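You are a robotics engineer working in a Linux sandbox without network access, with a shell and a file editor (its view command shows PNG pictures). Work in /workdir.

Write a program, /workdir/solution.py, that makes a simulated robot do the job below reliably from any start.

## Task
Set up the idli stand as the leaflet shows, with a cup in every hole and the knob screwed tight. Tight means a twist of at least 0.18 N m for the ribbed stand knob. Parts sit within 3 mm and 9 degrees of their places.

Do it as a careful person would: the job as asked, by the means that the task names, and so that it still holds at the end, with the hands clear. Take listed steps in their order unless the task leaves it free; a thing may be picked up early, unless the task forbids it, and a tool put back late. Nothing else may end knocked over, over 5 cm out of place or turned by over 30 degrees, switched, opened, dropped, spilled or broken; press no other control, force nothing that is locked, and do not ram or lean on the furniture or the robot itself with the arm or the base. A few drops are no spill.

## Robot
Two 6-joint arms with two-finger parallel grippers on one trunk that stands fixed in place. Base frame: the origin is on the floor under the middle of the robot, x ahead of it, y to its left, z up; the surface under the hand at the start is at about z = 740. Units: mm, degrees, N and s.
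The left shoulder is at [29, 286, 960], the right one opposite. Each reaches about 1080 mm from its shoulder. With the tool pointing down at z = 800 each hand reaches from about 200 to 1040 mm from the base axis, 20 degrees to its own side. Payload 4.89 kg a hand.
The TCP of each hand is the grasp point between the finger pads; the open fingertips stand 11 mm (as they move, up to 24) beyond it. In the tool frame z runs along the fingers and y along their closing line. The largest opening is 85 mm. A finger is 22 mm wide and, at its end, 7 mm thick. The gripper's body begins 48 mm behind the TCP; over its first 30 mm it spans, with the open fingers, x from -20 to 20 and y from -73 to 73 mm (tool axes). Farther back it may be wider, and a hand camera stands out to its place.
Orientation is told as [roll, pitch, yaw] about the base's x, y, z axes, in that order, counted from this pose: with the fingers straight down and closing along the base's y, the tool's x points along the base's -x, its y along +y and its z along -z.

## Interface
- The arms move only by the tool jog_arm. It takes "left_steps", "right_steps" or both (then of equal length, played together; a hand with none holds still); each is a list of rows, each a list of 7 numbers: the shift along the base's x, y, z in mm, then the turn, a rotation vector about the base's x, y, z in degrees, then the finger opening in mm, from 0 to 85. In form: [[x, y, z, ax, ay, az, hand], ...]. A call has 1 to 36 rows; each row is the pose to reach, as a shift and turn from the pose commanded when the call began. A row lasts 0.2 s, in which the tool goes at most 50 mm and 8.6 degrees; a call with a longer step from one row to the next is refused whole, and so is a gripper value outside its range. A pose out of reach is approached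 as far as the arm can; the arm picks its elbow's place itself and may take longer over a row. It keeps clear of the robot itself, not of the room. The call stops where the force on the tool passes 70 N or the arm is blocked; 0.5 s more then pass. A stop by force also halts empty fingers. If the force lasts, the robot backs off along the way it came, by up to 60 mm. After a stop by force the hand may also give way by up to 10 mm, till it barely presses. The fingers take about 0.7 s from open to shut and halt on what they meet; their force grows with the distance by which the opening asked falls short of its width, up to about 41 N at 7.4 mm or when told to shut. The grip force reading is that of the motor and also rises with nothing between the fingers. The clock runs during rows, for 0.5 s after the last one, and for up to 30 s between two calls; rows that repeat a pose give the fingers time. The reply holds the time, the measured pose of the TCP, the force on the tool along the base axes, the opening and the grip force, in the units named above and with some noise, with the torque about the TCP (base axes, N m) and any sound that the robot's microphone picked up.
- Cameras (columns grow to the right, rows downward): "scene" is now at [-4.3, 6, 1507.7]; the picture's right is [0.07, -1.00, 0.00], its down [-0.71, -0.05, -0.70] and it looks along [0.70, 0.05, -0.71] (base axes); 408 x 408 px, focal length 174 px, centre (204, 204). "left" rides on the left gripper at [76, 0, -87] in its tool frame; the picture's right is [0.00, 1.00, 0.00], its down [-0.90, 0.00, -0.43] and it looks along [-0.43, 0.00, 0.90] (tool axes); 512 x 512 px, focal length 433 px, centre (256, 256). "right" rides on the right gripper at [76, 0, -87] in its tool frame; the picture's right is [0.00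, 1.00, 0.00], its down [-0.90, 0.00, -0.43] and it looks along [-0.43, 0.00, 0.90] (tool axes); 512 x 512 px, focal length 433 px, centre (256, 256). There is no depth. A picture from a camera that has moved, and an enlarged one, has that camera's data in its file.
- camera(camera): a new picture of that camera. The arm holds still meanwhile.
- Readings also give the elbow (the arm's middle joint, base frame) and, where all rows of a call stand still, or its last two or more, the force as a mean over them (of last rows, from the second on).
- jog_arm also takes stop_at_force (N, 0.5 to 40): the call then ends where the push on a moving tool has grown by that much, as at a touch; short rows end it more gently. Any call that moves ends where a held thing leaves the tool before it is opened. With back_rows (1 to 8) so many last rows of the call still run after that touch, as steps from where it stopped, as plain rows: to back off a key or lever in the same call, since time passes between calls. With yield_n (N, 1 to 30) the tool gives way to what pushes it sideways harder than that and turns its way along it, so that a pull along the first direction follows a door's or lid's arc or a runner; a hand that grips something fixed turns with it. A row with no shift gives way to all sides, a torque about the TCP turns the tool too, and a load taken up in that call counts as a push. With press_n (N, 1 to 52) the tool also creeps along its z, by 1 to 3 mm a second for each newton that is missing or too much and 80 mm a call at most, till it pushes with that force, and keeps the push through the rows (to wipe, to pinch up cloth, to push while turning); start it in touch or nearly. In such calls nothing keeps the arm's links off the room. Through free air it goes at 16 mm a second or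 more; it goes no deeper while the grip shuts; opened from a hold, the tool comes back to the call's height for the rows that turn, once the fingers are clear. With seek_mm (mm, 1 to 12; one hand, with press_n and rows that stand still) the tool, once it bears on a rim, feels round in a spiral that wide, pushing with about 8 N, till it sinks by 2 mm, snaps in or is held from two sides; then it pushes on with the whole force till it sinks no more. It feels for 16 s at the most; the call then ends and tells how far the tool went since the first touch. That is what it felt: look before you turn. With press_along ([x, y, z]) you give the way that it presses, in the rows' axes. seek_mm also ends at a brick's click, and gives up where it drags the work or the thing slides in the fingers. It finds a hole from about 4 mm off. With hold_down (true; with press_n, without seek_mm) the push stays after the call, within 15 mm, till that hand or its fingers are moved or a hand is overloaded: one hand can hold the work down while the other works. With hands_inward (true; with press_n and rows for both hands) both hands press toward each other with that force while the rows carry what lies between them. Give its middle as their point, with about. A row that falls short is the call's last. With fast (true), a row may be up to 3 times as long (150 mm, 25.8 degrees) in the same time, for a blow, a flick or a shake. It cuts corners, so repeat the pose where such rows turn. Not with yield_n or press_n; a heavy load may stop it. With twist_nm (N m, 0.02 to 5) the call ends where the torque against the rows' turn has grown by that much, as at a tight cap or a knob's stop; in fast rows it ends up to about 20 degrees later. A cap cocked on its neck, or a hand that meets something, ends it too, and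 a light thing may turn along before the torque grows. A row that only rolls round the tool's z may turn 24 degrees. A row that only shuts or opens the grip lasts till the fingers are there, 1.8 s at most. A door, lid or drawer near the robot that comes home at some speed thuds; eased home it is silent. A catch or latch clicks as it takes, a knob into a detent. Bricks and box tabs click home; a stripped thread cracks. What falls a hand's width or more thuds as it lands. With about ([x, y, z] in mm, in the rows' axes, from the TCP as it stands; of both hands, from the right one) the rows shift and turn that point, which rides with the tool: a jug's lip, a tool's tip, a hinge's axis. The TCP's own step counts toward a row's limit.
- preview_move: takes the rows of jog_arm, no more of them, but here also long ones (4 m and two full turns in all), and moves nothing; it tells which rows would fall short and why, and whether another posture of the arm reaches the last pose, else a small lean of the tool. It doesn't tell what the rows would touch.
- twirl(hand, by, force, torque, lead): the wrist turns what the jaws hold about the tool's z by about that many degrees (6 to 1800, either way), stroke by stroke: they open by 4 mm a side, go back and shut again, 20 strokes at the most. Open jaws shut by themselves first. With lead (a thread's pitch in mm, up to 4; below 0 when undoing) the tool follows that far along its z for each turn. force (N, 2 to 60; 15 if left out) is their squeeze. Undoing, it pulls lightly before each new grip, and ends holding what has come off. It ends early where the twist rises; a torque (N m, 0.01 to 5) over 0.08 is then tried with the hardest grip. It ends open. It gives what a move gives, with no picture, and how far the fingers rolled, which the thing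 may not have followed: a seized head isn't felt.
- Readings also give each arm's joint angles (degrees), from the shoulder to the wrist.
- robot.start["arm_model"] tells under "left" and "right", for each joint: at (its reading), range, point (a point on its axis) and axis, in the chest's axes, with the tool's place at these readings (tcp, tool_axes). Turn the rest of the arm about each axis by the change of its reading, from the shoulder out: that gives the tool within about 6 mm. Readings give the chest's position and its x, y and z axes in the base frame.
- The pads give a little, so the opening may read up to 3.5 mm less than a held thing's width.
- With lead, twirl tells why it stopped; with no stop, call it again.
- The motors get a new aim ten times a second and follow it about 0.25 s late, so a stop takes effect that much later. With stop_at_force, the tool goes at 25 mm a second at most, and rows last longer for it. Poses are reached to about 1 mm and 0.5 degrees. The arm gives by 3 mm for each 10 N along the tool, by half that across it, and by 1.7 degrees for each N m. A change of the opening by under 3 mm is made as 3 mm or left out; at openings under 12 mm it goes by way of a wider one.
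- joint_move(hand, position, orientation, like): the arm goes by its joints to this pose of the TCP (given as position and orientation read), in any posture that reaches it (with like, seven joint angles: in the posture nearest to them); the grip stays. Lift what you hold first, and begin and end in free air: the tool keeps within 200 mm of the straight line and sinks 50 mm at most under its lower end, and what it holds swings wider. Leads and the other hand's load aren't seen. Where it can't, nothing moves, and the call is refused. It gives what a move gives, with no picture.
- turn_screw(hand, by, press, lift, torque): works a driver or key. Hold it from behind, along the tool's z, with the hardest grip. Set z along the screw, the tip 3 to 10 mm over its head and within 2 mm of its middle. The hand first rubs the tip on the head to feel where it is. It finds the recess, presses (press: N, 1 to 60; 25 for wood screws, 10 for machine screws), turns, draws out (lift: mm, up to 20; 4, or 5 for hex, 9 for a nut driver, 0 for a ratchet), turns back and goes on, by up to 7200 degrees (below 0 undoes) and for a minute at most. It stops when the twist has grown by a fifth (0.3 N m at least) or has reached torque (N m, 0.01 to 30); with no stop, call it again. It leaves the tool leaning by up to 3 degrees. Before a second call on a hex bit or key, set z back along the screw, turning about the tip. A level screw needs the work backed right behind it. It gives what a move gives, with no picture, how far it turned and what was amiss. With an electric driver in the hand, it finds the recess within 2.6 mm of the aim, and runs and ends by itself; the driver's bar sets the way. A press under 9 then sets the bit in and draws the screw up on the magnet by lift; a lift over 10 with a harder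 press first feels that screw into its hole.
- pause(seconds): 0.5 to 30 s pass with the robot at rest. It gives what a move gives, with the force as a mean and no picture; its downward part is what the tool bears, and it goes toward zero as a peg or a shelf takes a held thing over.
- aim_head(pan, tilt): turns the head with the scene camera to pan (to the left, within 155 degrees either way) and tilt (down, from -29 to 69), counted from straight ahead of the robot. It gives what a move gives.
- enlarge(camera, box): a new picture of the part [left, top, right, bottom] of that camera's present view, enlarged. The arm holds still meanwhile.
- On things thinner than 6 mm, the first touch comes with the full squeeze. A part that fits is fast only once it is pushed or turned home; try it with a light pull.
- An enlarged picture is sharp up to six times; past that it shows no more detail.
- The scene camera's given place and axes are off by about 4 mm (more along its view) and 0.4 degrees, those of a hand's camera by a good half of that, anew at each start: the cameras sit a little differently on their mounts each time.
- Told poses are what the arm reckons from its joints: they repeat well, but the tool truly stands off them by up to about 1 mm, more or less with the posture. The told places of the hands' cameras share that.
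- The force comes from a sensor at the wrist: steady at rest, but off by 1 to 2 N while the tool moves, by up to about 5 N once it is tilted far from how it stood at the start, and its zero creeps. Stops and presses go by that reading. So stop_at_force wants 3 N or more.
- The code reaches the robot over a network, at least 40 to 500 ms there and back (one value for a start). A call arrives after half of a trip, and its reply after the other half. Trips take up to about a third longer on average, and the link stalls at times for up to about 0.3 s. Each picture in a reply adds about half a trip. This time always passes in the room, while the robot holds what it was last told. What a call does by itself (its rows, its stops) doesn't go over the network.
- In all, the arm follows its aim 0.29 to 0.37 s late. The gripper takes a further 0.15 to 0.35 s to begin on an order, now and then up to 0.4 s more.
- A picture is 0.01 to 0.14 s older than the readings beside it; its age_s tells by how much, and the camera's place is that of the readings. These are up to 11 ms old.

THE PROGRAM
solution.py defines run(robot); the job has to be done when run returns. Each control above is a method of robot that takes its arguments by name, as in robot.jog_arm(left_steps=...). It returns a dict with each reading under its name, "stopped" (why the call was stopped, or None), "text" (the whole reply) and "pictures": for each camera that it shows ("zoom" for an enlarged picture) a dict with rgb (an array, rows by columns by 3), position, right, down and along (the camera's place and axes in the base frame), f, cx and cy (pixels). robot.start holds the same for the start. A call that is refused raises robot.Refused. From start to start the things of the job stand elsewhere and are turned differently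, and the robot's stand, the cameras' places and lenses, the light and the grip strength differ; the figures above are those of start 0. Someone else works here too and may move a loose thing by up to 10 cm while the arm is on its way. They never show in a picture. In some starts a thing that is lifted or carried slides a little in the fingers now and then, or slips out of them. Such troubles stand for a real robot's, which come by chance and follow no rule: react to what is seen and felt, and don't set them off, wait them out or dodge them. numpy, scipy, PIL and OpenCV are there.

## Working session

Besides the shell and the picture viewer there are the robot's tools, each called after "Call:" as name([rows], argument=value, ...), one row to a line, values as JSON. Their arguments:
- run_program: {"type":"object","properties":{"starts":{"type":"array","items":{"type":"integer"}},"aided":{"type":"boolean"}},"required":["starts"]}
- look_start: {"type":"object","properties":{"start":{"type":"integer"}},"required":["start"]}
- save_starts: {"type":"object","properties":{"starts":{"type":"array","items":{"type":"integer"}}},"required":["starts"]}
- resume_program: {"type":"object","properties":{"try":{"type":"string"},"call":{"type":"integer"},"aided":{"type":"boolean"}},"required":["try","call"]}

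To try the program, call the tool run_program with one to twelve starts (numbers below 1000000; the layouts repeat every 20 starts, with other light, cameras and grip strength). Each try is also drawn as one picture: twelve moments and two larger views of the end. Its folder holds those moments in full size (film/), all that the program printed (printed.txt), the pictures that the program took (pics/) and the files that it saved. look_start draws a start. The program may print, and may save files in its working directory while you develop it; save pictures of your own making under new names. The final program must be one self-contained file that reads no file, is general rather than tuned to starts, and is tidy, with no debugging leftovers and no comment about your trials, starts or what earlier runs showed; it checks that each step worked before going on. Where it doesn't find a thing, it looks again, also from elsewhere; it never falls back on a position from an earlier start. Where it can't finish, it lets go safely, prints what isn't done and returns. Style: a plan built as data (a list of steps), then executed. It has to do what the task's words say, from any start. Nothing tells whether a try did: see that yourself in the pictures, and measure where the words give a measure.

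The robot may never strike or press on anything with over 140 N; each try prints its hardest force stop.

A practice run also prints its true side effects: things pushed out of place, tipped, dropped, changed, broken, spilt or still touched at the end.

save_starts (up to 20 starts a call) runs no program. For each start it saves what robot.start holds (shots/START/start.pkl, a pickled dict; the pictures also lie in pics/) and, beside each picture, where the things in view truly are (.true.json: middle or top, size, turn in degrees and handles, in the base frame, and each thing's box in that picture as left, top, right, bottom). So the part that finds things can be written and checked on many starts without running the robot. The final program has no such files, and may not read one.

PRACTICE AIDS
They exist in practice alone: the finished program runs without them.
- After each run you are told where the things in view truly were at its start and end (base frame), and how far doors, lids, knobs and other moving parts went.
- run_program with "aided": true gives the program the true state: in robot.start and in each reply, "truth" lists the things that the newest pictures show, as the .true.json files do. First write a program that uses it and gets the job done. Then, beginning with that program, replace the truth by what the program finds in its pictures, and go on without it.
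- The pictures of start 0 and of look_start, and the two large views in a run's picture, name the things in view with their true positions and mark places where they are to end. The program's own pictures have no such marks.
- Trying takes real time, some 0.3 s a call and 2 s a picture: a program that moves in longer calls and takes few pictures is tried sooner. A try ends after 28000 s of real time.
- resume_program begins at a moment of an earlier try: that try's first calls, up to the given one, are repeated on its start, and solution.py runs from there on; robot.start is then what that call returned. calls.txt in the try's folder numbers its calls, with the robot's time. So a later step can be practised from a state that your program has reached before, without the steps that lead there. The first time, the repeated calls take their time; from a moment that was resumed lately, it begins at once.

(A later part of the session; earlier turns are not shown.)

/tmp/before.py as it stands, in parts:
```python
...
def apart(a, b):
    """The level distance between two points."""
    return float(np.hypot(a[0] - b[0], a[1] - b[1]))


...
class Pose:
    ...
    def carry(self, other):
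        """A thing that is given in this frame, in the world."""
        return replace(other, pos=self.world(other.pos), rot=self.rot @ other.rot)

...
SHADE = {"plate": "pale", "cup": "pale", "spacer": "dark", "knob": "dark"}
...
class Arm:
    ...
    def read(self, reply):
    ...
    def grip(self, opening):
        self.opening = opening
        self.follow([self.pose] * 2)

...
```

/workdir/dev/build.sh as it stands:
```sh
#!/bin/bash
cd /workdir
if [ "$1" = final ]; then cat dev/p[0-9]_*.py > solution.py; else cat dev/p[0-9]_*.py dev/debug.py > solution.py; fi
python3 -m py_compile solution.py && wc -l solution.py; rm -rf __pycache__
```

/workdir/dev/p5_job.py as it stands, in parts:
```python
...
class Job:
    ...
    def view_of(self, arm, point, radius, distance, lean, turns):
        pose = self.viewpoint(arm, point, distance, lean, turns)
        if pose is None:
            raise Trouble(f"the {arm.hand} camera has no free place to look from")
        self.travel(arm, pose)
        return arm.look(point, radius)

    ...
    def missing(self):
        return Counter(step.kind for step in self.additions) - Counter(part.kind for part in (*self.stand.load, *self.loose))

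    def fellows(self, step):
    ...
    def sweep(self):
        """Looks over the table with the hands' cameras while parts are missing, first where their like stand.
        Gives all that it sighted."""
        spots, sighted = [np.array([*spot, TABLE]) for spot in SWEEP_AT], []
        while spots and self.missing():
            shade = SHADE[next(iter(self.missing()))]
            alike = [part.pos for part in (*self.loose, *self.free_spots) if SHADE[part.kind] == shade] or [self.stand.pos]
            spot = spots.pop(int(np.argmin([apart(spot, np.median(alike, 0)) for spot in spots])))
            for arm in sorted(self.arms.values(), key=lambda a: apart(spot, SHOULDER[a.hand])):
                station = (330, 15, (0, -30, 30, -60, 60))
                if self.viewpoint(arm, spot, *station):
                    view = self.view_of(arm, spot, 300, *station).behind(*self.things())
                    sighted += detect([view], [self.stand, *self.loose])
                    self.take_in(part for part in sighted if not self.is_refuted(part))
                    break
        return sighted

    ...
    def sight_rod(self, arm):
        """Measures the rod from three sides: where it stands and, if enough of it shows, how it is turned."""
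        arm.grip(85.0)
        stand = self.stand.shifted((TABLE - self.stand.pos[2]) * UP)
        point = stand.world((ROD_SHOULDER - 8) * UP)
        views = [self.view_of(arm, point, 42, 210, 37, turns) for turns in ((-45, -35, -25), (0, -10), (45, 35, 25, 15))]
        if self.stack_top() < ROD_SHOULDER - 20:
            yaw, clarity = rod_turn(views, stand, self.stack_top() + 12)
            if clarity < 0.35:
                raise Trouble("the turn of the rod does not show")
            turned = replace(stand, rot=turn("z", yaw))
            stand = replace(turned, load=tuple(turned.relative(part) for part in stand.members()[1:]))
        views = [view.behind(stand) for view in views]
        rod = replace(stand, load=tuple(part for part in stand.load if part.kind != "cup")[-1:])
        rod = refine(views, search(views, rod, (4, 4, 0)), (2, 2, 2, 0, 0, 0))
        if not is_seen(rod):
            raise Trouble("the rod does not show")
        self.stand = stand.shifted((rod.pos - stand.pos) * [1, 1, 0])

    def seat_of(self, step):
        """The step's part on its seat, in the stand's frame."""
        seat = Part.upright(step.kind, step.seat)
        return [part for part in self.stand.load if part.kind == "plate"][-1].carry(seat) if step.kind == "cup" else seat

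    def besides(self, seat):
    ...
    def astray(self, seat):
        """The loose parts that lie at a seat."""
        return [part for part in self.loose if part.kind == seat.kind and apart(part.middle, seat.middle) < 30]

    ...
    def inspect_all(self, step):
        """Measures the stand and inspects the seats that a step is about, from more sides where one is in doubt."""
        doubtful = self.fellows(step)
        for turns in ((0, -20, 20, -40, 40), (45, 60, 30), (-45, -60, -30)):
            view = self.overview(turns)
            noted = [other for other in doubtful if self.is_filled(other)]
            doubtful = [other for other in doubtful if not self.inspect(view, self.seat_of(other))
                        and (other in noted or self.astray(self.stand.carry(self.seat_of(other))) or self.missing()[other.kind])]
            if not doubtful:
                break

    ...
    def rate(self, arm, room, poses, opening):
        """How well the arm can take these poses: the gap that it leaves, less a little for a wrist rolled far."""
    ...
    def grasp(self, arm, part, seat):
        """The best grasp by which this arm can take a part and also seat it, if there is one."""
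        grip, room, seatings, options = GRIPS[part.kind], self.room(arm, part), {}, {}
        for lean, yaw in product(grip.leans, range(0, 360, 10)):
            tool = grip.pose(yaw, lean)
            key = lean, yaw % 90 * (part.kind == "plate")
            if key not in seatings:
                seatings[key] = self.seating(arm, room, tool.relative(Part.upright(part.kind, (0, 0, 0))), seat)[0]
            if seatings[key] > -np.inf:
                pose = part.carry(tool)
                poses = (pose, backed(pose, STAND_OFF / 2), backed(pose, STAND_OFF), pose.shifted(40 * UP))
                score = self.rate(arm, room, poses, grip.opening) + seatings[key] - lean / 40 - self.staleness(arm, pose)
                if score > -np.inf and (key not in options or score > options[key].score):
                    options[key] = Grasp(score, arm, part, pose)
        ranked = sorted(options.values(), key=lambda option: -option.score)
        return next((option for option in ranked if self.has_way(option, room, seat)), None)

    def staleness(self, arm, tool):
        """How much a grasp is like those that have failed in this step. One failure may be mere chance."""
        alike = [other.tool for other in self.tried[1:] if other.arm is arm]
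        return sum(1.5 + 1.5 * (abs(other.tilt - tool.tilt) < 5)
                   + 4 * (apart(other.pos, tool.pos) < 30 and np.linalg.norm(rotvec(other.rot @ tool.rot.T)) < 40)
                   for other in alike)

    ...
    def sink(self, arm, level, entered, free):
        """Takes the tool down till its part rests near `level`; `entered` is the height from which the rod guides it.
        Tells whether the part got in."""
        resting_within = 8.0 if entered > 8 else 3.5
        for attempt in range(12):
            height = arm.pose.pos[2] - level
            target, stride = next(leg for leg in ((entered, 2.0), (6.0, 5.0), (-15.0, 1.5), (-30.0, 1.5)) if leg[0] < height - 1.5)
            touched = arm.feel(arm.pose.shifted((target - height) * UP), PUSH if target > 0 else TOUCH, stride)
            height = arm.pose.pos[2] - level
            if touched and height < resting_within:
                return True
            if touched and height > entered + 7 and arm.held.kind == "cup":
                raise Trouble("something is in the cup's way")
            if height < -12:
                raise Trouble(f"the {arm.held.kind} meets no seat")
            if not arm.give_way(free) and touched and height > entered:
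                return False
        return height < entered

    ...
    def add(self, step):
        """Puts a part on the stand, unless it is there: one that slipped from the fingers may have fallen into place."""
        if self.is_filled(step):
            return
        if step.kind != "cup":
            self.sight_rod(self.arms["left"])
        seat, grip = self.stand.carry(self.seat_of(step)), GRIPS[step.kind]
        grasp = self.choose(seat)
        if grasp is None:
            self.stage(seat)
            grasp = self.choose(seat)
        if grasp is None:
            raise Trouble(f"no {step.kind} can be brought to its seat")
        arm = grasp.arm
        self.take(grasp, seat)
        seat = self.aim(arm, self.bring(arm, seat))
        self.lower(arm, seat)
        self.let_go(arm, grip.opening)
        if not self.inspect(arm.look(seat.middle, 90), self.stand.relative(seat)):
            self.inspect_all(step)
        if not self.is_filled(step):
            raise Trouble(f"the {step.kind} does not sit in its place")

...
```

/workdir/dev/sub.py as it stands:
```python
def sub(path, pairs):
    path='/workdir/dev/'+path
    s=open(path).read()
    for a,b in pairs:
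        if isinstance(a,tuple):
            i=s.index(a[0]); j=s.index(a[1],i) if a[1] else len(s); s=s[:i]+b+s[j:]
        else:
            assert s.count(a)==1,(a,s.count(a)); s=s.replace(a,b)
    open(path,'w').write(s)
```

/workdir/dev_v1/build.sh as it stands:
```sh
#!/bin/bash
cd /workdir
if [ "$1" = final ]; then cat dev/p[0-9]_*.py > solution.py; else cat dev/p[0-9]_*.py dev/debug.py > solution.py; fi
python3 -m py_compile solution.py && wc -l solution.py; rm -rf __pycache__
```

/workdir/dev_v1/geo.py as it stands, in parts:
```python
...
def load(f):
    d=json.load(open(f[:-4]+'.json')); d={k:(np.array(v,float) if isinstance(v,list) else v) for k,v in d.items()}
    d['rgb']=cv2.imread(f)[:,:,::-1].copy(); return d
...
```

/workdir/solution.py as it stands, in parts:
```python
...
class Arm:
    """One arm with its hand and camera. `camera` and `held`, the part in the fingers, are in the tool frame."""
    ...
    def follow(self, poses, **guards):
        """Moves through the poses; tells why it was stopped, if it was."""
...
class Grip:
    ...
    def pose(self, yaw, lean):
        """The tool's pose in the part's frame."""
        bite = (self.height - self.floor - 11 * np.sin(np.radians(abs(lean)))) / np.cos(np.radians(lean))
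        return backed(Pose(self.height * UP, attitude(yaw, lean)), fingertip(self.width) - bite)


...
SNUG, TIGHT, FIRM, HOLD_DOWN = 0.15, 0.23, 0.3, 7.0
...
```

```bash
cd /workdir && python3 - <<'EOF'
exec(open('dev/sub.py').read())
sub('p5_job.py',[
("""        return Counter(step.kind for step in self.additions) - Counter(part.kind for part in (*self.stand.load, *self.loose))
""","""        known = Counter(part.kind for part in (*self.stand.load, *self.loose))
        return Counter(step.kind for step in self.additions) - known
"""),
("""            alike = [part.pos for part in (*self.loose, *self.free_spots) if SHADE[part.kind] == shade] or [self.stand.pos]
            spot = spots.pop(int(np.argmin([apart(spot, np.median(alike, 0)) for spot in spots])))
""","""            alike = [part.pos for part in (*self.loose, *self.free_spots) if SHADE[part.kind] == shade]
            likeliest = np.median(alike or [self.stand.pos], 0)
            spot = spots.pop(int(np.argmin([apart(spot, likeliest) for spot in spots])))
"""),
("""        views = [self.view_of(arm, point, 42, 210, 37, turns) for turns in ((-45, -35, -25), (0, -10), (45, 35, 25, 15))]
""","""        views = [self.view_of(arm, point, 42, 210, 37, turns)
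                 for turns in ((-45, -35, -25), (0, -10), (45, 35, 25, 15))]
"""),
("""        return [part for part in self.stand.load if part.kind == "plate"][-1].carry(seat) if step.kind == "cup" else seat
""","""        plates = [part for part in self.stand.load if part.kind == "plate"]
        return plates[-1].carry(seat) if step.kind == "cup" else seat
"""),
("""                        and (other in noted or self.astray(self.stand.carry(self.seat_of(other))) or self.missing()[other.kind])]
""","""                        and (other in noted or self.astray(self.stand.carry(self.seat_of(other)))
                             or self.missing()[other.kind])]
"""),
("""                score = self.rate(arm, room, poses, grip.opening) + seatings[key] - lean / 40 - self.staleness(arm, pose)
""","""                score = (self.rate(arm, room, poses, grip.opening) + seatings[key]
                         - lean / 40 - self.staleness(arm, pose))
"""),
("""            target, stride = next(leg for leg in ((entered, 2.0), (6.0, 5.0), (-15.0, 1.5), (-30.0, 1.5)) if leg[0] < height - 1.5)
""","""            target, stride = next(leg for leg in legs if leg[0] < height - 1.5)
"""),
("""        resting_within = 8.0 if entered > 8 else 3.5
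        for attempt in range(12):
""","""        resting_within = 8.0 if entered > 8 else 3.5
        legs = ((entered, 2.0), (6.0, 5.0), (-15.0, 1.5), (-30.0, 1.5))
        for _ in range(12):
"""),
("""Puts a part on the stand, unless it is there: one that slipped from the fingers may have fallen into place.""",
 """Puts a part on the stand, unless it is there: one that slipped may have fallen into place."""),
])
EOF
dev/build.sh final; awk 'length>120 {print FILENAME":"FNR": "length}' solution.py
python3 - <<'EOF'
import ast,difflib
a=ast.unparse(ast.parse(open('/tmp/before.py').read())).splitlines()
b=ast.unparse(ast.parse(open('/workdir/solution.py').read())).splitlines()
for l in difflib.unified_diff(a,b,lineterm='',n=0):
    if not l.startswith('@@'): print(l[:170])
EOF
md5sum solution.py; cp solution.py dev/final_solution.py.txt
```

```text
1567 solution.py
--- 
+++ 
-    return robot.enlarge(camera=name, box=[int(value) for value in (*middle - half, *middle + half)])['pictures']['zoom']
+    box = [int(value) for value in (*middle - half, *middle + half)]
+    return robot.enlarge(camera=name, box=box)['pictures']['zoom']
-        """The corners of the lowest way that keeps clear: up, across and down, drawn in or aside where the arm is short."""
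+        """The corners of the lowest clear way: up, across and down, drawn in or aside where the arm is short."""
-        return Counter((step.kind for step in self.additions)) - Counter((part.kind for part in (*self.stand.load, *self.loose)))
+        known = Counter((part.kind for part in (*self.stand.load, *self.loose)))
+        return Counter((step.kind for step in self.additions)) - known
-            alike = [part.pos for part in (*self.loose, *self.free_spots) if SHADE[part.kind] == shade] or [self.stand.pos]
-            spot = spots.pop(int(np.argmin([apart(spot, np.median(alike, 0)) for spot in spots])))
+            alike = [part.pos for part in (*self.loose, *self.free_spots) if SHADE[part.kind] == shade]
+            likeliest = np.median(alike or [self.stand.pos], 0)
+            spot = spots.pop(int(np.argmin([apart(spot, likeliest) for spot in spots])))
-        return [part for part in self.stand.load if part.kind == 'plate'][-1].carry(seat) if step.kind == 'cup' else seat
+        plates = [part for part in self.stand.load if part.kind == 'plate']
+        return plates[-1].carry(seat) if step.kind == 'cup' else seat
-        for attempt in range(12):
+        legs = ((entered, 2.0), (6.0, 5.0), (-15.0, 1.5), (-30.0, 1.5))
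+        for _ in range(12):
-            target, stride = next((leg for leg in ((entered, 2.0), (6.0, 5.0), (-15.0, 1.5), (-30.0, 1.5)) if leg[0] < height - 1.5))
+            target, stride = next((leg for leg in legs if leg[0] < height - 1.5))
-        """Puts a part on the stand, unless it is there: one that slipped from the fingers may have fallen into place."""
+        """Puts a part on the stand, unless it is there: one that slipped may have fallen into place."""
b96e362535009056f810fb4019896698  solution.py
```

Call:
run_program(starts=[60,63,64,66,69,71,72,74,75,77,78,79], aided=false)

```text
start 60: the program ran to its end; ended at 1888 s after 777 calls; force stops 0; side effects: none; picture: runs/021_start60/film.png
truly, at the start (base frame, mm): idli stand foot middle [735.0, 50.0, 821.0], turned -12.0 degrees; four-hole steamer plate middle [618.0, 440.0, 755.0], turned -90.0 degrees; idli cup middle [577.0, -111.0, 757.0], turned -86.0 degrees; idli cup middle [583.0, -197.0, 757.0], turned -86.0 degrees; idli cup middle [589.0, -282.0, 757.0], turned -86.0 degrees; idli cup middle [594.0, -368.0, 757.0], turned -86.0 degrees; black spacer middle [755.0, 437.0, 756.0], turned -113.0 degrees; four-hole steamer plate middle [618.0, 256.0, 755.0], turned -90.0 degrees; idli cup middle [663.0, -105.0, 757.0], turned -86.0 degrees; idli cup middle [669.0, -191.0, 757.0], turned -86.0 degrees; idli cup middle [863.0, -192.0, 753.0], turned -153.0 degrees; idli cup middle [680.0, -363.0, 757.0], turned -86.0 degrees; black spacer middle [956.0, 305.0, 752.0], turned 63.0 degrees; four-hole steamer plate middle [802.0, 256.0, 755.0], turned -90.0 degrees; idli cup middle [855.0, -82.0, 753.0], turned 56.0 degrees; idli cup middle [679.0, -287.0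, 757.0], turned 43.0 degrees
truly, at the end (base frame, mm): idli stand foot middle [735.0, 49.0, 821.0], turned -15.0 degrees; four-hole steamer plate middle [735.0, 49.0, 833.0], turned -108.0 degrees; idli cup middle [757.0, 7.0, 874.0], turned 17.0 degrees; idli cup middle [713.0, 90.0, 874.0], turned 26.0 degrees; black spacer middle [735.0, 50.0, 764.0], turned -148.0 degrees; four-hole steamer plate middle [735.0, 49.0, 787.0], turned -107.0 degrees; idli cup middle [694.0, 27.0, 874.0], turned 117.0 degrees; idli cup middle [776.0, 72.0, 874.0], turned -74.0 degrees; idli cup middle [712.0, 91.0, 782.0], turned -172.0 degrees; idli cup middle [694.0, 27.0, 782.0], turned -23.0 degrees; black spacer middle [735.0, 49.0, 856.0], turned 85.0 degrees; four-hole steamer plate middle [735.0, 49.0, 879.0], turned -107.0 degrees; idli cup middle [714.0, 91.0, 828.0], turned 38.0 degrees; idli cup middle [694.0, 28.0, 828.0], turned 74.0 degrees; ribbed stand knob middle [735.0, 49.0, 906.0], turned 33.0 degrees
slide plate 1 down the rod: the plate is not where it was seen
screw the knob tight: the knob is not tight
screw the knob tight: the knob is not tight
screw the knob tight: the knob is not tight
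screw the knob tight: the knob is not tight
screw the knob tight: the knob is not tight
screw the knob tight: the knob is not tight
The knob holds a twist of 0.23 N m.
The idli stand is set up.

start 63: the program ran to its end; ended at 1355 s after 533 calls; force stops 0; side effects: none; picture: runs/021_start63/film.png
truly, at the start (base frame, mm): idli stand foot middle [828.0, 52.0, 821.0], turned -107.0 degrees; four-hole steamer plate middle [671.0, 435.0, 755.0], turned -90.0 degrees; idli cup middle [663.0, -100.0, 757.0], turned -92.0 degrees; idli cup middle [661.0, -186.0, 757.0], turned -92.0 degrees; idli cup middle [659.0, -272.0, 757.0], turned -92.0 degrees; idli cup middle [656.0, -358.0, 757.0], turned -92.0 degrees; black spacer middle [832.0, 424.0, 756.0], turned -172.0 degrees; four-hole steamer plate middle [671.0, 251.0, 755.0], turned -90.0 degrees; idli cup middle [749.0, -102.0, 757.0], turned -92.0 degrees; idli cup middle [848.0, -192.0, 757.0], turned -153.0 degrees; idli cup middle [745.0, -274.0, 757.0], turned -92.0 degrees; idli cup middle [742.0, -360.0, 757.0], turned -92.0 degrees; black spacer middle [878.0, 374.0, 756.0], turned 37.0 degrees; four-hole steamer plate middle [855.0, 251.0, 755.0], turned -90.0 degrees; idli cup middle [835.0, -104.0, 757.0], turned -92.0 degrees; idli cup middle [955.0, -205.0, 753.0], turned 106.0 degrees
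truly, at the end (base frame, mm): idli stand foot middle [828.0, 52.0, 821.0], turned -107.0 degrees; four-hole steamer plate middle [828.0, 52.0, 787.0], turned -108.0 degrees; idli cup middle [850.0, 11.0, 874.0], turned -110.0 degrees; idli cup middle [787.0, 30.0, 828.0], turned -48.0 degrees; black spacer middle [828.0, 52.0, 810.0], turned 159.0 degrees; four-hole steamer plate middle [828.0, 52.0, 833.0], turned -108.0 degrees; idli cup middle [807.0, 94.0, 828.0], turned -174.0 degrees; idli cup middle [869.0, 73.0, 874.0], turned -100.0 degrees; black spacer middle [828.0, 52.0, 856.0], turned 9.0 degrees; four-hole steamer plate middle [828.0, 52.0, 879.0], turned -108.0 degrees; idli cup middle [807.0, 93.0, 874.0], turned -109.0 degrees; idli cup middle [787.0, 31.0, 782.0], turned 137.0 degrees; idli cup middle [787.0, 31.0, 874.0], turned -151.0 degrees; idli cup middle [807.0, 94.0, 782.0], turned 126.0 degrees; ribbed stand knob middle [828.0, 52.0, 906.0], turned -141.0 degrees
set cup 1 into plate 2: the cup is not where it was seen
The knob holds a twist of 0.34 N m.
The idli stand is set up.

start 64: the program ran to its end; ended at 1457 s after 517 calls; force stops 0; side effects: none; picture: runs/021_start64/film.png
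truly, at the start (base frame, mm): idli stand foot middle [623.0, 114.0, 821.0], turned 174.0 degrees; four-hole steamer plate middle [521.0, 485.0, 755.0], turned -90.0 degrees; idli cup middle [470.0, -51.0, 757.0], turned -86.0 degrees; idli cup middle [476.0, -137.0, 757.0], turned -86.0 degrees; idli cup middle [483.0, -223.0, 757.0], turned -86.0 degrees; idli cup middle [489.0, -309.0, 757.0], turned -86.0 degrees; four-hole steamer plate middle [521.0, 301.0, 755.0], turned -90.0 degrees; idli cup middle [556.0, -45.0, 757.0], turned -86.0 degrees; idli cup middle [580.0, -168.0, 757.0], turned -180.0 degrees; idli cup middle [763.0, -119.0, 753.0], turned 46.0 degrees; idli cup middle [575.0, -302.0, 757.0], turned -86.0 degrees; four-hole steamer plate middle [705.0, 301.0, 755.0], turned -90.0 degrees; idli cup middle [669.0, -41.0, 757.0], turned 86.0 degrees; idli cup middle [648.0, -124.0, 757.0], turned -86.0 degrees; idli cup middle [755.0, -222.0, 753.0], turned 35.0 degrees; idli cup middle [756.0, -319.0, 753.0], turned 114.0 degrees
truly, at the end (base frame, mm): idli stand foot middle [623.0, 114.0, 821.0], turned 174.0 degrees; four-hole steamer plate middle [624.0, 114.0, 787.0], turned 174.0 degrees; idli cup middle [653.0, 79.0, 874.0], turned -162.0 degrees; idli cup middle [594.0, 150.0, 874.0], turned 29.0 degrees; four-hole steamer plate middle [623.0, 114.0, 833.0], turned -96.0 degrees; idli cup middle [588.0, 85.0, 874.0], turned 129.0 degrees; idli cup middle [587.0, 85.0, 828.0], turned -147.0 degrees; idli cup middle [587.0, 85.0, 782.0], turned 78.0 degrees; idli cup middle [594.0, 151.0, 782.0], turned -82.0 degrees; four-hole steamer plate middle [623.0, 114.0, 879.0], turned -95.0 degrees; idli cup middle [659.0, 145.0, 874.0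], turned 100.0 degrees; idli cup middle [595.0, 151.0, 828.0], turned -101.0 degrees; ribbed stand knob middle [623.0, 114.0, 906.0], turned 124.0 degrees; tier tray middle [613.0, 393.0, 747.0], turned -90.0 degrees
The knob holds a twist of 0.30 N m.
The idli stand is set up.

start 66: the program ran to its end; ended at 1309 s after 522 calls; force stops 0; side effects: none; picture: runs/021_start66/film.png
truly, at the start (base frame, mm): idli stand foot middle [804.0, 172.0, 821.0], turned 76.0 degrees; black spacer middle [928.0, 491.0, 756.0], turned -159.0 degrees; four-hole steamer plate middle [671.0, 535.0, 755.0], turned -90.0 degrees; idli cup middle [642.0, 27.0, 757.0], turned -94.0 degrees; idli cup middle [635.0, -59.0, 757.0], turned -94.0 degrees; idli cup middle [628.0, -145.0, 757.0], turned -94.0 degrees; idli cup middle [622.0, -230.0, 757.0], turned -94.0 degrees; black spacer middle [810.0, 531.0, 756.0], turned -168.0 degrees; four-hole steamer plate middle [671.0, 351.0, 755.0], turned -90.0 degrees; idli cup middle [727.0, 20.0, 757.0], turned -94.0 degrees; idli cup middle [800.0, -71.0, 757.0], turned -19.0 degrees; idli cup middle [965.0, -186.0, 753.0], turned -20.0 degrees; idli cup middle [708.0, -237.0, 757.0], turned -94.0 degrees; black spacer middle [1013.0, 561.0, 752.0], turned -14.0 degrees; four-hole steamer plate middle [855.0, 351.0, 755.0], turned -90.0 degrees; idli cup middle [813.0, 14.0, 757.0], turned -94.0 degrees
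truly, at the end (base frame, mm): idli stand foot middle [804.0, 172.0, 821.0], turned 76.0 degrees; black spacer middle [804.0, 172.0, 810.0], turned -176.0 degrees; four-hole steamer plate middle [804.0, 172.0, 833.0], turned -104.0 degrees; idli cup middle [764.0, 149.0, 874.0], turned -69.0 degrees; black spacer middle [805.0, 172.0, 764.0], turned 167.0 degrees; four-hole steamer plate middle [804.0, 173.0, 787.0], turned -105.0 degrees; idli cup middle [844.0, 196.0, 874.0], turned -13.0 degrees; idli cup middle [765.0, 149.0, 828.0], turned -110.0 degrees; black spacer middle [804.0, 172.0, 856.0], turned -39.0 degrees; four-hole steamer plate middle [804.0, 172.0, 879.0], turned -105.0 degrees; idli cup middle [828.0, 133.0, 874.0], turned -130.0 degrees; idli cup middle [781.0, 213.0, 828.0], turned -84.0 degrees; idli cup middle [781.0, 212.0, 874.0], turned 85.0 degrees; idli cup middle [764.0, 149.0, 782.0], turned -60.0 degrees; ribbed stand knob middle [804.0, 172.0, 906.0], turned -8.0 degrees
The knob holds a twist of 0.33 N m.
The idli stand is set up.

start 69: the program ran to its end; ended at 1389 s after 523 calls; force stops 0; side effects: none; picture: runs/021_start69/film.png
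truly, at the start (base frame, mm): idli stand foot middle [799.0, 70.0, 821.0], turned -89.0 degrees; four-hole steamer plate middle [667.0, 429.0, 755.0], turned -89.0 degrees; idli cup middle [652.0, -98.0, 757.0], turned -90.0 degrees; idli cup middle [652.0, -184.0, 757.0], turned -90.0 degrees; idli cup middle [652.0, -270.0, 757.0], turned -90.0 degrees; idli cup middle [652.0, -356.0, 757.0], turned -90.0 degrees; black spacer middle [815.0, 410.0, 756.0], turned -123.0 degrees; four-hole steamer plate middle [669.0, 245.0, 755.0], turned -89.0 degrees; idli cup middle [738.0, -98.0, 757.0], turned -90.0 degrees; idli cup middle [738.0, -184.0, 757.0], turned -90.0 degrees; idli cup middle [814.0, -258.0, 757.0], turned -42.0 degrees; idli cup middle [738.0, -356.0, 757.0], turned -90.0 degrees; black spacer middle [970.0, 336.0, 752.0], turned 10.0 degrees; four-hole steamer plate middle [853.0, 247.0, 755.0], turned -89.0 degrees; idli cup middle [916.0, -303.0, 753.0], turned 13.0 degrees; idli cup middle [900.0, -122.0, 755.0], turned -169.0 degrees
truly, at the end (base frame, mm): idli stand foot middle [799.0, 70.0, 821.0], turned -89.0 degrees; four-hole steamer plate middle [799.0, 70.0, 787.0], turned -89.0 degrees; idli cup middle [766.0, 37.0, 874.0], turned -28.0 degrees; black spacer middle [799.0, 70.0, 810.0], turned -152.0 degrees; four-hole steamer plate middle [799.0, 70.0, 833.0], turned -90.0 degrees; idli cup middle [832.0, 38.0, 874.0], turned -141.0 degrees; idli cup middle [831.0, 104.0, 874.0], turned -11.0 degrees; idli cup middle [767.0, 37.0, 828.0], turned -39.0 degrees; black spacer middle [800.0, 70.0, 856.0], turned -9.0 degrees; four-hole steamer plate middle [799.0, 70.0, 879.0], turned -89.0 degrees; idli cup middle [765.0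, 103.0, 782.0], turned 24.0 degrees; idli cup middle [765.0, 102.0, 874.0], turned -168.0 degrees; idli cup middle [765.0, 103.0, 828.0], turned -91.0 degrees; idli cup middle [767.0, 37.0, 782.0], turned 50.0 degrees; ribbed stand knob middle [799.0, 70.0, 906.0], turned 154.0 degrees
The knob holds a twist of 0.31 N m.
The idli stand is set up.

start 71: the program ran to its end; ended at 1951 s after 764 calls; force stops 0; side effects: none; picture: runs/021_start71/film.png
truly, at the start (base frame, mm): idli stand foot middle [667.0, 200.0, 821.0], turned -91.0 degrees; four-hole steamer plate middle [564.0, 594.0, 755.0], turned -93.0 degrees; idli cup middle [535.0, 63.0, 757.0], turned -93.0 degrees; idli cup middle [530.0, -22.0, 757.0], turned -93.0 degrees; idli cup middle [525.0, -108.0, 757.0], turned -93.0 degrees; idli cup middle [519.0, -194.0, 757.0], turned -93.0 degrees; black spacer middle [718.0, 526.0, 756.0], turned -175.0 degrees; four-hole steamer plate middle [554.0, 411.0, 755.0], turned -93.0 degrees; idli cup middle [621.0, 58.0, 757.0], turned -93.0 degrees; idli cup middle [616.0, -28.0, 757.0], turned -93.0 degrees; idli cup middle [861.0, -139.0, 753.0], turned -104.0 degrees; idli cup middle [605.0, -199.0, 757.0], turned -93.0 degrees; four-hole steamer plate middle [737.0, 400.0, 755.0], turned -93.0 degrees; idli cup middle [805.0, 74.0, 753.0], turned 12.0 degrees; idli cup middle [716.0, 23.0, 757.0], turned 176.0 degrees; idli cup middle [696.0, -119.0, 757.0], turned -93.0 degrees
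truly, at the end (base frame, mm): idli stand foot middle [668.0, 200.0, 821.0], turned -91.0 degrees; four-hole steamer plate middle [668.0, 200.0, 833.0], turned 179.0 degrees; idli cup middle [636.0, 234.0, 874.0], turned 26.0 degrees; idli cup middle [634.0, 167.0, 828.0], turned -53.0 degrees; black spacer middle [669.0, 200.0, 764.0], turned 155.0 degrees; four-hole steamer plate middle [668.0, 200.0, 787.0], turned 179.0 degrees; idli cup middle [635.0, 168.0, 874.0], turned -72.0 degrees; idli cup middle [702.0, 232.0, 874.0], turned -85.0 degrees; idli cup middle [635.0, 168.0, 782.0], turned -64.0 degrees; four-hole steamer plate middle [668.0, 200.0, 879.0], turned -91.0 degrees; idli cup middle [701.0, 166.0, 828.0], turned 70.0 degrees; idli cup middle [635.0, 234.0, 828.0], turned 166.0 degrees; idli cup middle [701.0, 167.0, 874.0], turned 27.0 degrees; ribbed stand knob middle [668.0, 200.0, 906.0], turned 117.0 degrees; tier tray middle [651.0, 497.0, 747.0], turned -93.0 degrees
set cup 4 into plate 1: the cup has slipped out of the right hand
set cup 4 into plate 1: the cup is not where it was seen
set cup 4 into plate 2: the cup has slipped out of the right hand
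set cup 4 into plate 3: no cup is found
The knob holds a twist of 0.34 N m.
The idli stand is set up.

start 72: the program ran to its end; ended at 1276 s after 524 calls; force stops 0; side effects: none; picture: runs/021_start72/film.png
truly, at the start (base frame, mm): idli stand foot middle [793.0, 174.0, 821.0], turned -171.0 degrees; four-hole steamer plate middle [668.0, 545.0, 755.0], turned -91.0 degrees; idli cup middle [623.0, 5.0, 757.0], turned -85.0 degrees; idli cup middle [630.0, -81.0, 757.0], turned -85.0 degrees; idli cup middle [637.0, -167.0, 757.0], turned -85.0 degrees; idli cup middle [645.0, -252.0, 757.0], turned -85.0 degrees; black spacer middle [843.0, 510.0, 756.0], turned -137.0 degrees; four-hole steamer plate middle [665.0, 361.0, 755.0], turned -91.0 degrees; idli cup middle [709.0, 12.0, 757.0], turned -85.0 degrees; idli cup middle [799.0, -22.0, 757.0], turned 111.0 degrees; idli cup middle [722.0, -146.0, 757.0], turned -9.0 degrees; idli cup middle [730.0, -245.0, 757.0], turned -85.0 degrees; four-hole steamer plate middle [849.0, 357.0, 755.0], turned -91.0 degrees; idli cup middle [911.0, 38.0, 753.0], turned -53.0 degrees; idli cup middle [958.0, -136.0, 753.0], turned -50.0 degrees; idli cup middle [799.0, -164.0, 757.0], turned 9.0 degrees
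truly, at the end (base frame, mm): idli stand foot middle [793.0, 174.0, 821.0], turned -171.0 degrees; four-hole steamer plate middle [793.0, 174.0, 833.0], turned -82.0 degrees; idli cup middle [756.0, 202.0, 874.0], turned -66.0 degrees; black spacer middle [793.0, 174.0, 764.0], turned -168.0 degrees; four-hole steamer plate middle [793.0, 174.0, 787.0], turned -81.0 degrees; idli cup middle [830.0, 147.0, 874.0], turned 98.0 degrees; idli cup middle [765.0, 137.0, 874.0], turned 30.0 degrees; idli cup middle [756.0, 203.0, 828.0], turned -67.0 degrees; four-hole steamer plate middle [793.0, 174.0, 879.0], turned -82.0 degrees; idli cup middle [821.0, 212.0, 874.0], turned -46.0 degrees; idli cup middle [756.0, 202.0, 782.0], turned -41.0 degrees; idli cup middle [764.0, 137.0, 828.0], turned 57.0 degrees; idli cup middle [765.0, 136.0, 782.0], turned -8.0 degrees; ribbed stand knob middle [793.0, 174.0, 906.0], turned 97.0 degrees
The knob holds a twist of 0.35 N m.
The idli stand is set up.

start 74: the program ran to its end; ended at 1371 s after 549 calls; force stops 0; side effects: none; picture: runs/021_start74/film.png
truly, at the start (base frame, mm): idli stand foot middle [697.0, 79.0, 821.0], turned -92.0 degrees; black spacer middle [902.0, 350.0, 752.0], turned 155.0 degrees; four-hole steamer plate middle [571.0, 435.0, 755.0], turned -90.0 degrees; idli cup middle [547.0, -79.0, 757.0], turned -92.0 degrees; idli cup middle [543.0, -165.0, 757.0], turned -92.0 degrees; idli cup middle [540.0, -251.0, 757.0], turned -92.0 degrees; idli cup middle [537.0, -337.0, 757.0], turned -92.0 degrees; four-hole steamer plate middle [571.0, 251.0, 755.0], turned -90.0 degrees; idli cup middle [633.0, -83.0, 757.0], turned -92.0 degrees; idli cup middle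 [682.0, -175.0, 757.0], turned -55.0 degrees; idli cup middle [626.0, -255.0, 757.0], turned -92.0 degrees; idli cup middle [623.0, -340.0, 757.0], turned -92.0 degrees; four-hole steamer plate middle [755.0, 251.0, 755.0], turned -90.0 degrees; idli cup middle [719.0, -86.0, 757.0], turned -92.0 degrees; idli cup middle [816.0, -264.0, 753.0], turned -142.0 degrees; idli cup middle [712.0, -258.0, 757.0], turned -92.0 degrees
truly, at the end (base frame, mm): idli stand foot middle [698.0, 79.0, 821.0], turned -92.0 degrees; black spacer middle [697.0, 79.0, 856.0], turned 151.0 degrees; four-hole steamer plate middle [698.0, 79.0, 787.0], turned 178.0 degrees; idli cup middle [729.0, 45.0, 874.0], turned -154.0 degrees; idli cup middle [664.0, 47.0, 874.0], turned 136.0 degrees; idli cup middle [732.0, 111.0, 874.0], turned -64.0 degrees; four-hole steamer plate middle [697.0, 79.0, 833.0], turned -92.0 degrees; idli cup middle [666.0, 113.0, 874.0], turned 25.0 degrees; idli cup middle [663.0, 48.0, 828.0], turned -17.0 degrees; idli cup middle [666.0, 114.0, 828.0], turned -85.0 degrees; idli cup middle [666.0, 113.0, 782.0], turned -74.0 degrees; four-hole steamer plate middle [698.0, 79.0, 879.0], turned -92.0 degrees; idli cup middle [729.0, 45.0, 828.0], turned -165.0 degrees; idli cup middle [664.0, 48.0, 782.0], turned -45.0 degrees; ribbed stand knob middle [698.0, 79.0, 906.0], turned -31.0 degrees; tier tray middle [663.0, 343.0, 747.0], turned -90.0 degrees
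set cup 1 into plate 1: the fingers did not close on the cup
The knob holds a twist of 0.37 N m.
The idli stand is set up.

start 75: the program ran to its end; ended at 1455 s after 546 calls; force stops 0; side effects: none; picture: runs/021_start75/film.png
truly, at the start (base frame, mm): idli stand foot middle [834.0, 95.0, 821.0], turned 165.0 degrees; black spacer middle [1023.0, 430.0, 752.0], turned -74.0 degrees; four-hole steamer plate middle [660.0, 487.0, 755.0], turned -92.0 degrees; idli cup middle [652.0, -48.0, 757.0], turned -90.0 degrees; idli cup middle [652.0, -134.0, 757.0], turned -90.0 degrees; idli cup middle [652.0, -220.0, 757.0], turned -90.0 degrees; idli cup middle [652.0, -306.0, 757.0], turned -90.0 degrees; black spacer middle [995.0, 339.0, 752.0], turned 119.0 degrees; four-hole steamer plate middle [653.0, 303.0, 755.0], turned -92.0 degrees; idli cup middle [738.0, -48.0, 757.0], turned -90.0 degrees; idli cup middle [738.0, -134.0, 757.0], turned -90.0 degrees; idli cup middle [817.0, -148.0, 757.0], turned 77.0 degrees; idli cup middle [738.0, -306.0, 757.0], turned -90.0 degrees; black spacer middle [814.0, 445.0, 756.0], turned -75.0 degrees; four-hole steamer plate middle [837.0, 296.0, 755.0], turned -92.0 degrees; idli cup middle [824.0, -48.0, 757.0], turned -90.0 degrees
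truly, at the end (base frame, mm): idli stand foot middle [834.0, 95.0, 821.0], turned 164.0 degrees; black spacer middle [833.0, 95.0, 856.0], turned -111.0 degrees; four-hole steamer plate middle [834.0, 95.0, 833.0], turned -106.0 degrees; idli cup middle [875.0, 118.0, 782.0], turned -75.0 degrees; idli cup middle [874.0, 118.0, 828.0], turned -36.0 degrees; idli cup middle [812.0, 136.0, 874.0], turned -97.0 degrees; black spacer middle [833.0, 95.0, 810.0], turned 122.0 degrees; four-hole steamer plate middle [834.0, 95.0, 787.0], turned -106.0 degrees; idli cup middle [857.0, 54.0, 782.0], turned 1.0 degrees; idli cup middle [856.0, 55.0, 874.0], turned -126.0 degrees; idli cup middle [874.0, 118.0, 874.0], turned 90.0 degrees; idli cup middle [792.0, 73.0, 828.0], turned -57.0 degrees; black spacer middle [833.0, 95.0, 764.0], turned -100.0 degrees; four-hole steamer plate middle [834.0, 95.0, 879.0], turned -107.0 degrees; idli cup middle [792.0, 73.0, 874.0], turned -96.0 degrees; idli cup middle [792.0, 73.0, 782.0], turned 19.0 degrees
set cup 3 into plate 2: the fingers did not close on the cup
The knob holds a twist of 0.28 N m.
The idli stand is set up.

start 77: the program ran to its end; ended at 1298 s after 518 calls; force stops 0; side effects: none; picture: runs/021_start77/film.png
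truly, at the start (base frame, mm): idli stand foot middle [718.0, 58.0, 821.0], turned -7.0 degrees; four-hole steamer plate middle [621.0, 435.0, 755.0], turned -90.0 degrees; idli cup middle [601.0, -99.0, 757.0], turned -90.0 degrees; idli cup middle [601.0, -185.0, 757.0], turned -90.0 degrees; idli cup middle [601.0, -271.0, 757.0], turned -90.0 degrees; idli cup middle [601.0, -357.0, 757.0], turned -90.0 degrees; four-hole steamer plate middle [621.0, 251.0, 755.0], turned -90.0 degrees; idli cup middle [687.0, -99.0, 757.0], turned -90.0 degrees; idli cup middle [865.0, -287.0, 753.0], turned 138.0 degrees; idli cup middle [687.0, -271.0, 757.0], turned -90.0 degrees; idli cup middle [687.0, -357.0, 757.0], turned -90.0 degrees; four-hole steamer plate middle [805.0, 251.0, 755.0], turned -90.0 degrees; idli cup middle [794.0, -106.0, 757.0], turned -139.0 degrees; idli cup middle [686.0, -196.0, 757.0], turned 123.0 degrees; idli cup middle [773.0, -271.0, 757.0], turned -90.0 degrees; idli cup middle [773.0, -357.0, 757.0], turned -90.0 degrees
truly, at the end (base frame, mm): idli stand foot middle [718.0, 59.0, 821.0], turned -7.0 degrees; four-hole steamer plate middle [718.0, 59.0, 787.0], turned -98.0 degrees; idli cup middle [746.0, 22.0, 874.0], turned -157.0 degrees; idli cup middle [682.0, 31.0, 874.0], turned 133.0 degrees; idli cup middle [755.0, 87.0, 874.0], turned -67.0 degrees; four-hole steamer plate middle [718.0, 59.0, 833.0], turned -97.0 degrees; idli cup middle [690.0, 96.0, 874.0], turned 27.0 degrees; idli cup middle [688.0, 96.0, 828.0], turned -120.0 degrees; idli cup middle [680.0, 30.0, 782.0], turned -47.0 degrees; four-hole steamer plate middle [718.0, 59.0, 879.0], turned -97.0 degrees; idli cup middle [681.0, 29.0, 828.0], turned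 -115.0 degrees; ribbed stand knob middle [718.0, 59.0, 906.0], turned 85.0 degrees
The knob holds a twist of 0.30 N m.
The idli stand is set up.

start 78: the program ran to its end; ended at 1552 s after 550 calls; force stops 0; side effects: none; picture: runs/021_start78/film.png
truly, at the start (base frame, mm): idli stand foot middle [674.0, 106.0, 821.0], turned -154.0 degrees; four-hole steamer plate middle [571.0, 485.0, 755.0], turned -90.0 degrees; idli cup middle [552.0, -48.0, 757.0], turned -90.0 degrees; idli cup middle [552.0, -134.0, 757.0], turned -90.0 degrees; idli cup middle [552.0, -220.0, 757.0], turned -90.0 degrees; idli cup middle [552.0, -306.0, 757.0], turned -90.0 degrees; black spacer middle [797.0, 413.0, 756.0], turned 4.0 degrees; four-hole steamer plate middle [571.0, 301.0, 755.0], turned -90.0 degrees; idli cup middle [638.0, -48.0, 757.0], turned -90.0 degrees; idli cup middle [690.0, -143.0, 757.0], turned 36.0 degrees; idli cup middle [638.0, -220.0, 757.0], turned -90.0 degrees; idli cup middle [638.0, -306.0, 757.0], turned -90.0 degrees; black spacer middle [722.0, 407.0, 756.0], turned -124.0 degrees; four-hole steamer plate middle [755.0, 301.0, 755.0], turned -90.0 degrees; idli cup middle [728.0, -32.0, 757.0], turned -104.0 degrees; idli cup middle [829.0, -230.0, 753.0], turned -95.0 degrees
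truly, at the end (base frame, mm): idli stand foot middle [674.0, 107.0, 821.0], turned -155.0 degrees; four-hole steamer plate middle [674.0, 107.0, 787.0], turned -155.0 degrees; idli cup middle [718.0, 91.0, 874.0], turned -121.0 degrees; idli cup middle [659.0, 63.0, 874.0], turned 155.0 degrees; idli cup middle [691.0, 151.0, 828.0], turned -15.0 degrees; black spacer middle [674.0, 107.0, 810.0], turned 40.0 degrees; four-hole steamer plate middle [674.0, 107.0, 833.0], turned -65.0 degrees; idli cup middle [631.0, 123.0, 874.0], turned 56.0 degrees; idli cup middle [657.0, 63.0, 828.0], turned 101.0 degrees; idli cup middle [630.0, 124.0, 828.0], turned -76.0 degrees; idli cup middle [631.0, 123.0, 782.0], turned -59.0 degrees; black spacer middle [674.0, 106.0, 764.0], turned -149.0 degrees; four-hole steamer plate middle [674.0, 107.0, 879.0], turned -65.0 degrees; idli cup middle [690.0, 151.0, 874.0], turned -99.0 degrees; ribbed stand knob middle [674.0, 107.0, 906.0], turned -3.0 degrees; tier tray middle [663.0, 393.0, 747.0], turned -90.0 degrees
slide spacer 2 down the rod: the fingers did not close on the spacer
The knob holds a twist of 0.35 N m.
The idli stand is set up.

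start 79: the program ran to its end; ended at 1388 s after 526 calls; force stops 0; side effects: none; picture: runs/021_start79/film.png
truly, at the start (base frame, mm): idli stand foot middle [697.0, 105.0, 821.0], turned 172.0 degrees; black spacer middle [701.0, 458.0, 756.0], turned -158.0 degrees; four-hole steamer plate middle [565.0, 487.0, 755.0], turned -91.0 degrees; idli cup middle [552.0, -48.0, 757.0], turned -90.0 degrees; idli cup middle [552.0, -134.0, 757.0], turned -90.0 degrees; idli cup middle [552.0, -220.0, 757.0], turned -90.0 degrees; idli cup middle [552.0, -306.0, 757.0], turned -90.0 degrees; four-hole steamer plate middle [562.0, 303.0, 755.0], turned -91.0 degrees; idli cup middle [638.0, -48.0, 757.0], turned -90.0 degrees; idli cup middle [637.0, -167.0, 757.0], turned 165.0 degrees; idli cup middle [817.0, -239.0, 753.0], turned 45.0 degrees; idli cup middle [638.0, -306.0, 757.0], turned -90.0 degrees; black spacer middle [912.0, 426.0, 752.0], turned 134.0 degrees; four-hole steamer plate middle [746.0, 300.0, 755.0], turned -91.0 degrees; idli cup middle [724.0, -48.0, 757.0], turned -90.0 degrees; idli cup middle [717.0, -173.0, 757.0], turned -167.0 degrees
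truly, at the end (base frame, mm): idli stand foot middle [697.0, 105.0, 821.0], turned 171.0 degrees; black spacer middle [696.0, 105.0, 764.0], turned 169.0 degrees; four-hole steamer plate middle [697.0, 105.0, 787.0], turned 171.0 degrees; idli cup middle [726.0, 69.0, 874.0], turned -154.0 degrees; idli cup middle [660.0, 77.0, 874.0], turned 122.0 degrees; idli cup middle [733.0, 134.0, 874.0], turned -68.0 degrees; idli cup middle [669.0, 143.0, 828.0], turned -89.0 degrees; four-hole steamer plate middle [697.0, 105.0, 833.0], turned -99.0 degrees; idli cup middle [668.0, 143.0, 874.0], turned 23.0 degrees; idli cup middle [659.0, 77.0, 828.0], turned -164.0 degrees; idli cup middle [659.0, 78.0, 782.0], turned -59.0 degrees; black spacer middle [696.0, 105.0, 856.0], turned 105.0 degrees; four-hole steamer plate middle [696.0, 105.0, 879.0], turned -98.0 degrees; idli cup middle [724.0, 67.0, 828.0], turned 170.0 degrees; ribbed stand knob middle [697.0, 105.0, 906.0], turned 70.0 degrees; tier tray middle [655.0, 393.0, 747.0], turned -91.0 degrees
The knob holds a twist of 0.34 N m.
The idli stand is set up.
```

```bash
cd /workdir && md5sum solution.py && ls runs/021_start60 runs/021_start60/film && wc runs/021_start60/calls.txt && grep -n "twirl" runs/021_start60/calls.txt | cut -c1-260 && sed -n '505,545p' runs/021_start60/calls.txt | cut -c1-260
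```

```text
b96e362535009056f810fb4019896698  solution.py
runs/021_start60:
calls.txt
film
film.png
pics
printed.txt
solution.py

runs/021_start60/film:
00_0s.png
01_56s.png
02_116s.png
03_197s.png
04_320s.png
05_502s.png
06_768s.png
07_949s.png
08_1175s.png
09_1461s.png
10_1632s.png
11_1888s.png
  777  3108 15684 runs/021_start60/calls.txt
531:531 1242.3 s twirl
532:532 1306.7 s twirl
533:533 1342.1 s twirl
570:570 1425.7 s twirl
607:607 1507.9 s twirl
644:644 1591.5 s twirl
681:681 1673.6 s twirl
718:718 1760.1 s twirl
755:755 1848.8 s twirl
505 1118.6 s enlarge
506 1121.4 s jog_arm
507 1122.3 s jog_arm
508 1122.4 s enlarge
509 1126.0 s jog_arm
510 1131.1 s jog_arm
511 1131.1 s enlarge
512 1138.3 s jog_arm
513 1140.6 s jog_arm
514 1142.3 s jog_arm
515 1143.5 s jog_arm
516 1148.0 s jog_arm
517 1154.0 s jog_arm
518 1154.0 s enlarge
519 1155.0 s enlarge
520 1158.7 s jog_arm
521 1160.1 s jog_arm
522 1162.4 s jog_arm
523 1163.8 s jog_arm
524 1166.0 s jog_arm
525 1167.6 s jog_arm
526 1168.9 s jog_arm
527 1169.0 s enlarge
528 1170.3 s jog_arm
529 1171.8 s jog_arm
530 1175.0 s jog_arm
531 1242.3 s twirl
532 1306.7 s twirl
533 1342.1 s twirl
534 1343.9 s jog_arm
535 1345.5 s jog_arm
536 1346.8 s jog_arm
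537 1348.2 s jog_arm
538 1349.5 s jog_arm
539 1350.9 s jog_arm
540 1352.2 s jog_arm
541 1353.5 s jog_arm
542 1354.9 s jog_arm
543 1356.2 s jog_arm
544 1357.7 s jog_arm
545 1359.0 s jog_arm
```

View /workdir/runs/021_start60/film.png

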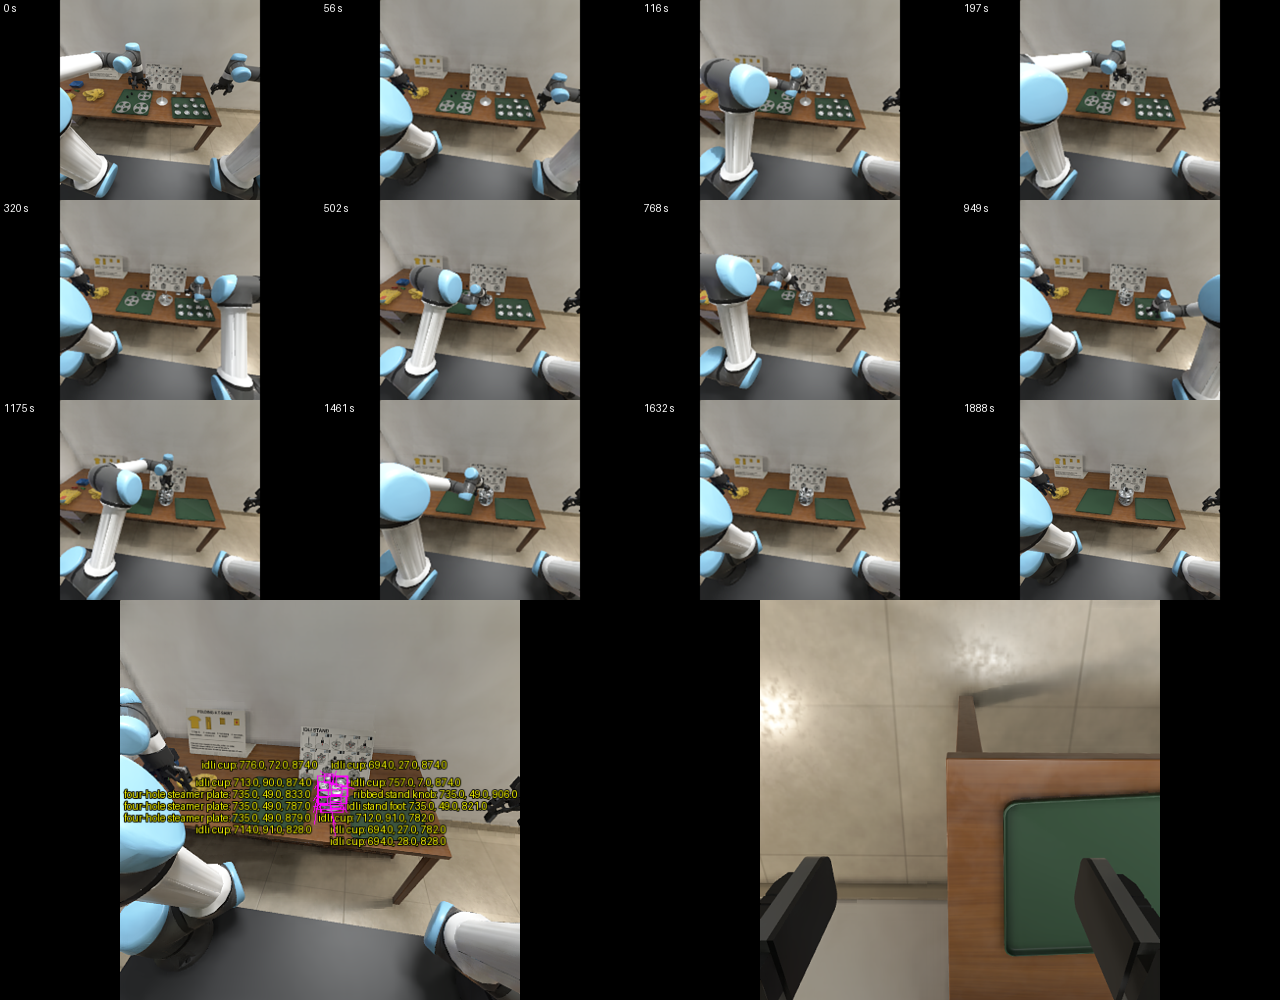

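```bash
cd /workdir && cat > dev/probe_tight.py <<'EOF'


def run(robot):
    import re
    print(robot.start["text"][:1500])
    arm = Arm.__new__(Arm)
    arm.robot, arm.hand, arm.held = robot, "left", None
    arm.read(robot.start)
    arm.opening = min(arm.width, 85.0)

    def truth():
        r = robot.camera(camera="left")
        r2 = robot.camera(camera="scene")
        out = []
        for t in list(r.get("truth", [])) + list(r2.get("truth", [])):
            if "knob" in t["name"] or "foot" in t["name"]:
                out.append({k: v for k, v in t.items() if k in ("name", "middle", "turn", "turn_deg", "yaw")} or t)
        return out
    print("truth", truth())
    slack, level = arm.moment[2], arm.pose.pos[2]
    print("slack", slack, "force", arm.force, "width", arm.width)
    arm.grip(0.0)
    arm.follow([arm.pose] * 3, press_n=HOLD_DOWN)
    print("gripped", arm.width, arm.force, arm.moment)
    for i in range(14):
        r = arm.read(robot.jog_arm(left_steps=[[0, 0, 0, 0, 0, -3.0, 0.0]] * 3, press_n=HOLD_DOWN))
        print(i, "yaw %.1f z %.1f" % (arm.pose.yaw, arm.pose.pos[2]), "twist %.3f" % (arm.moment[2] - slack), "F", arm.force, "w", arm.width, "grip", r["left_grip_force"])
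    print("truth", truth())
EOF
cat dev/p[0-9]_*.py dev/probe_tight.py > solution.py; python3 -c "
import json,glob
f=sorted(glob.glob('/workdir/shots/*/pics/*scene.true.json'))[0]
d=json.load(open(f)); print(json.dumps(d)[:700])"
```

```text
{"time_s": 0.0, "things": [{"name": "idli stand foot", "centre": [735.0, 50.0, 821.0], "size": [124.0, 124.0, 163.0], "yaw": -12.0, "tilt": 0, "foot_top_z": [740.0, 903.0], "box": [195, 185, 215, 213]}, {"name": "black spacer", "centre": [810.0, 405.0, 756.0], "size": [23.0, 23.0, 24.0], "yaw": 90.0, "tilt": 0, "foot_top_z": [744.0, 768.0]}, {"name": "four-hole steamer plate", "centre": [618.0, 440.0, 755.0], "size": [152.0, 152.0, 22.0], "yaw": -90.0, "tilt": 0, "foot_top_z": [744.0, 766.0], "box": [123, 207, 150, 227]}, {"name": "idli cup", "centre": [577.0, -111.0, 757.0], "size": [52.0, 52.0, 26.0], "yaw": -86.0, "tilt": 0, "foot_top_z": [744.0, 770.0], "box": [228, 220, 238, 230]}, {"na
```

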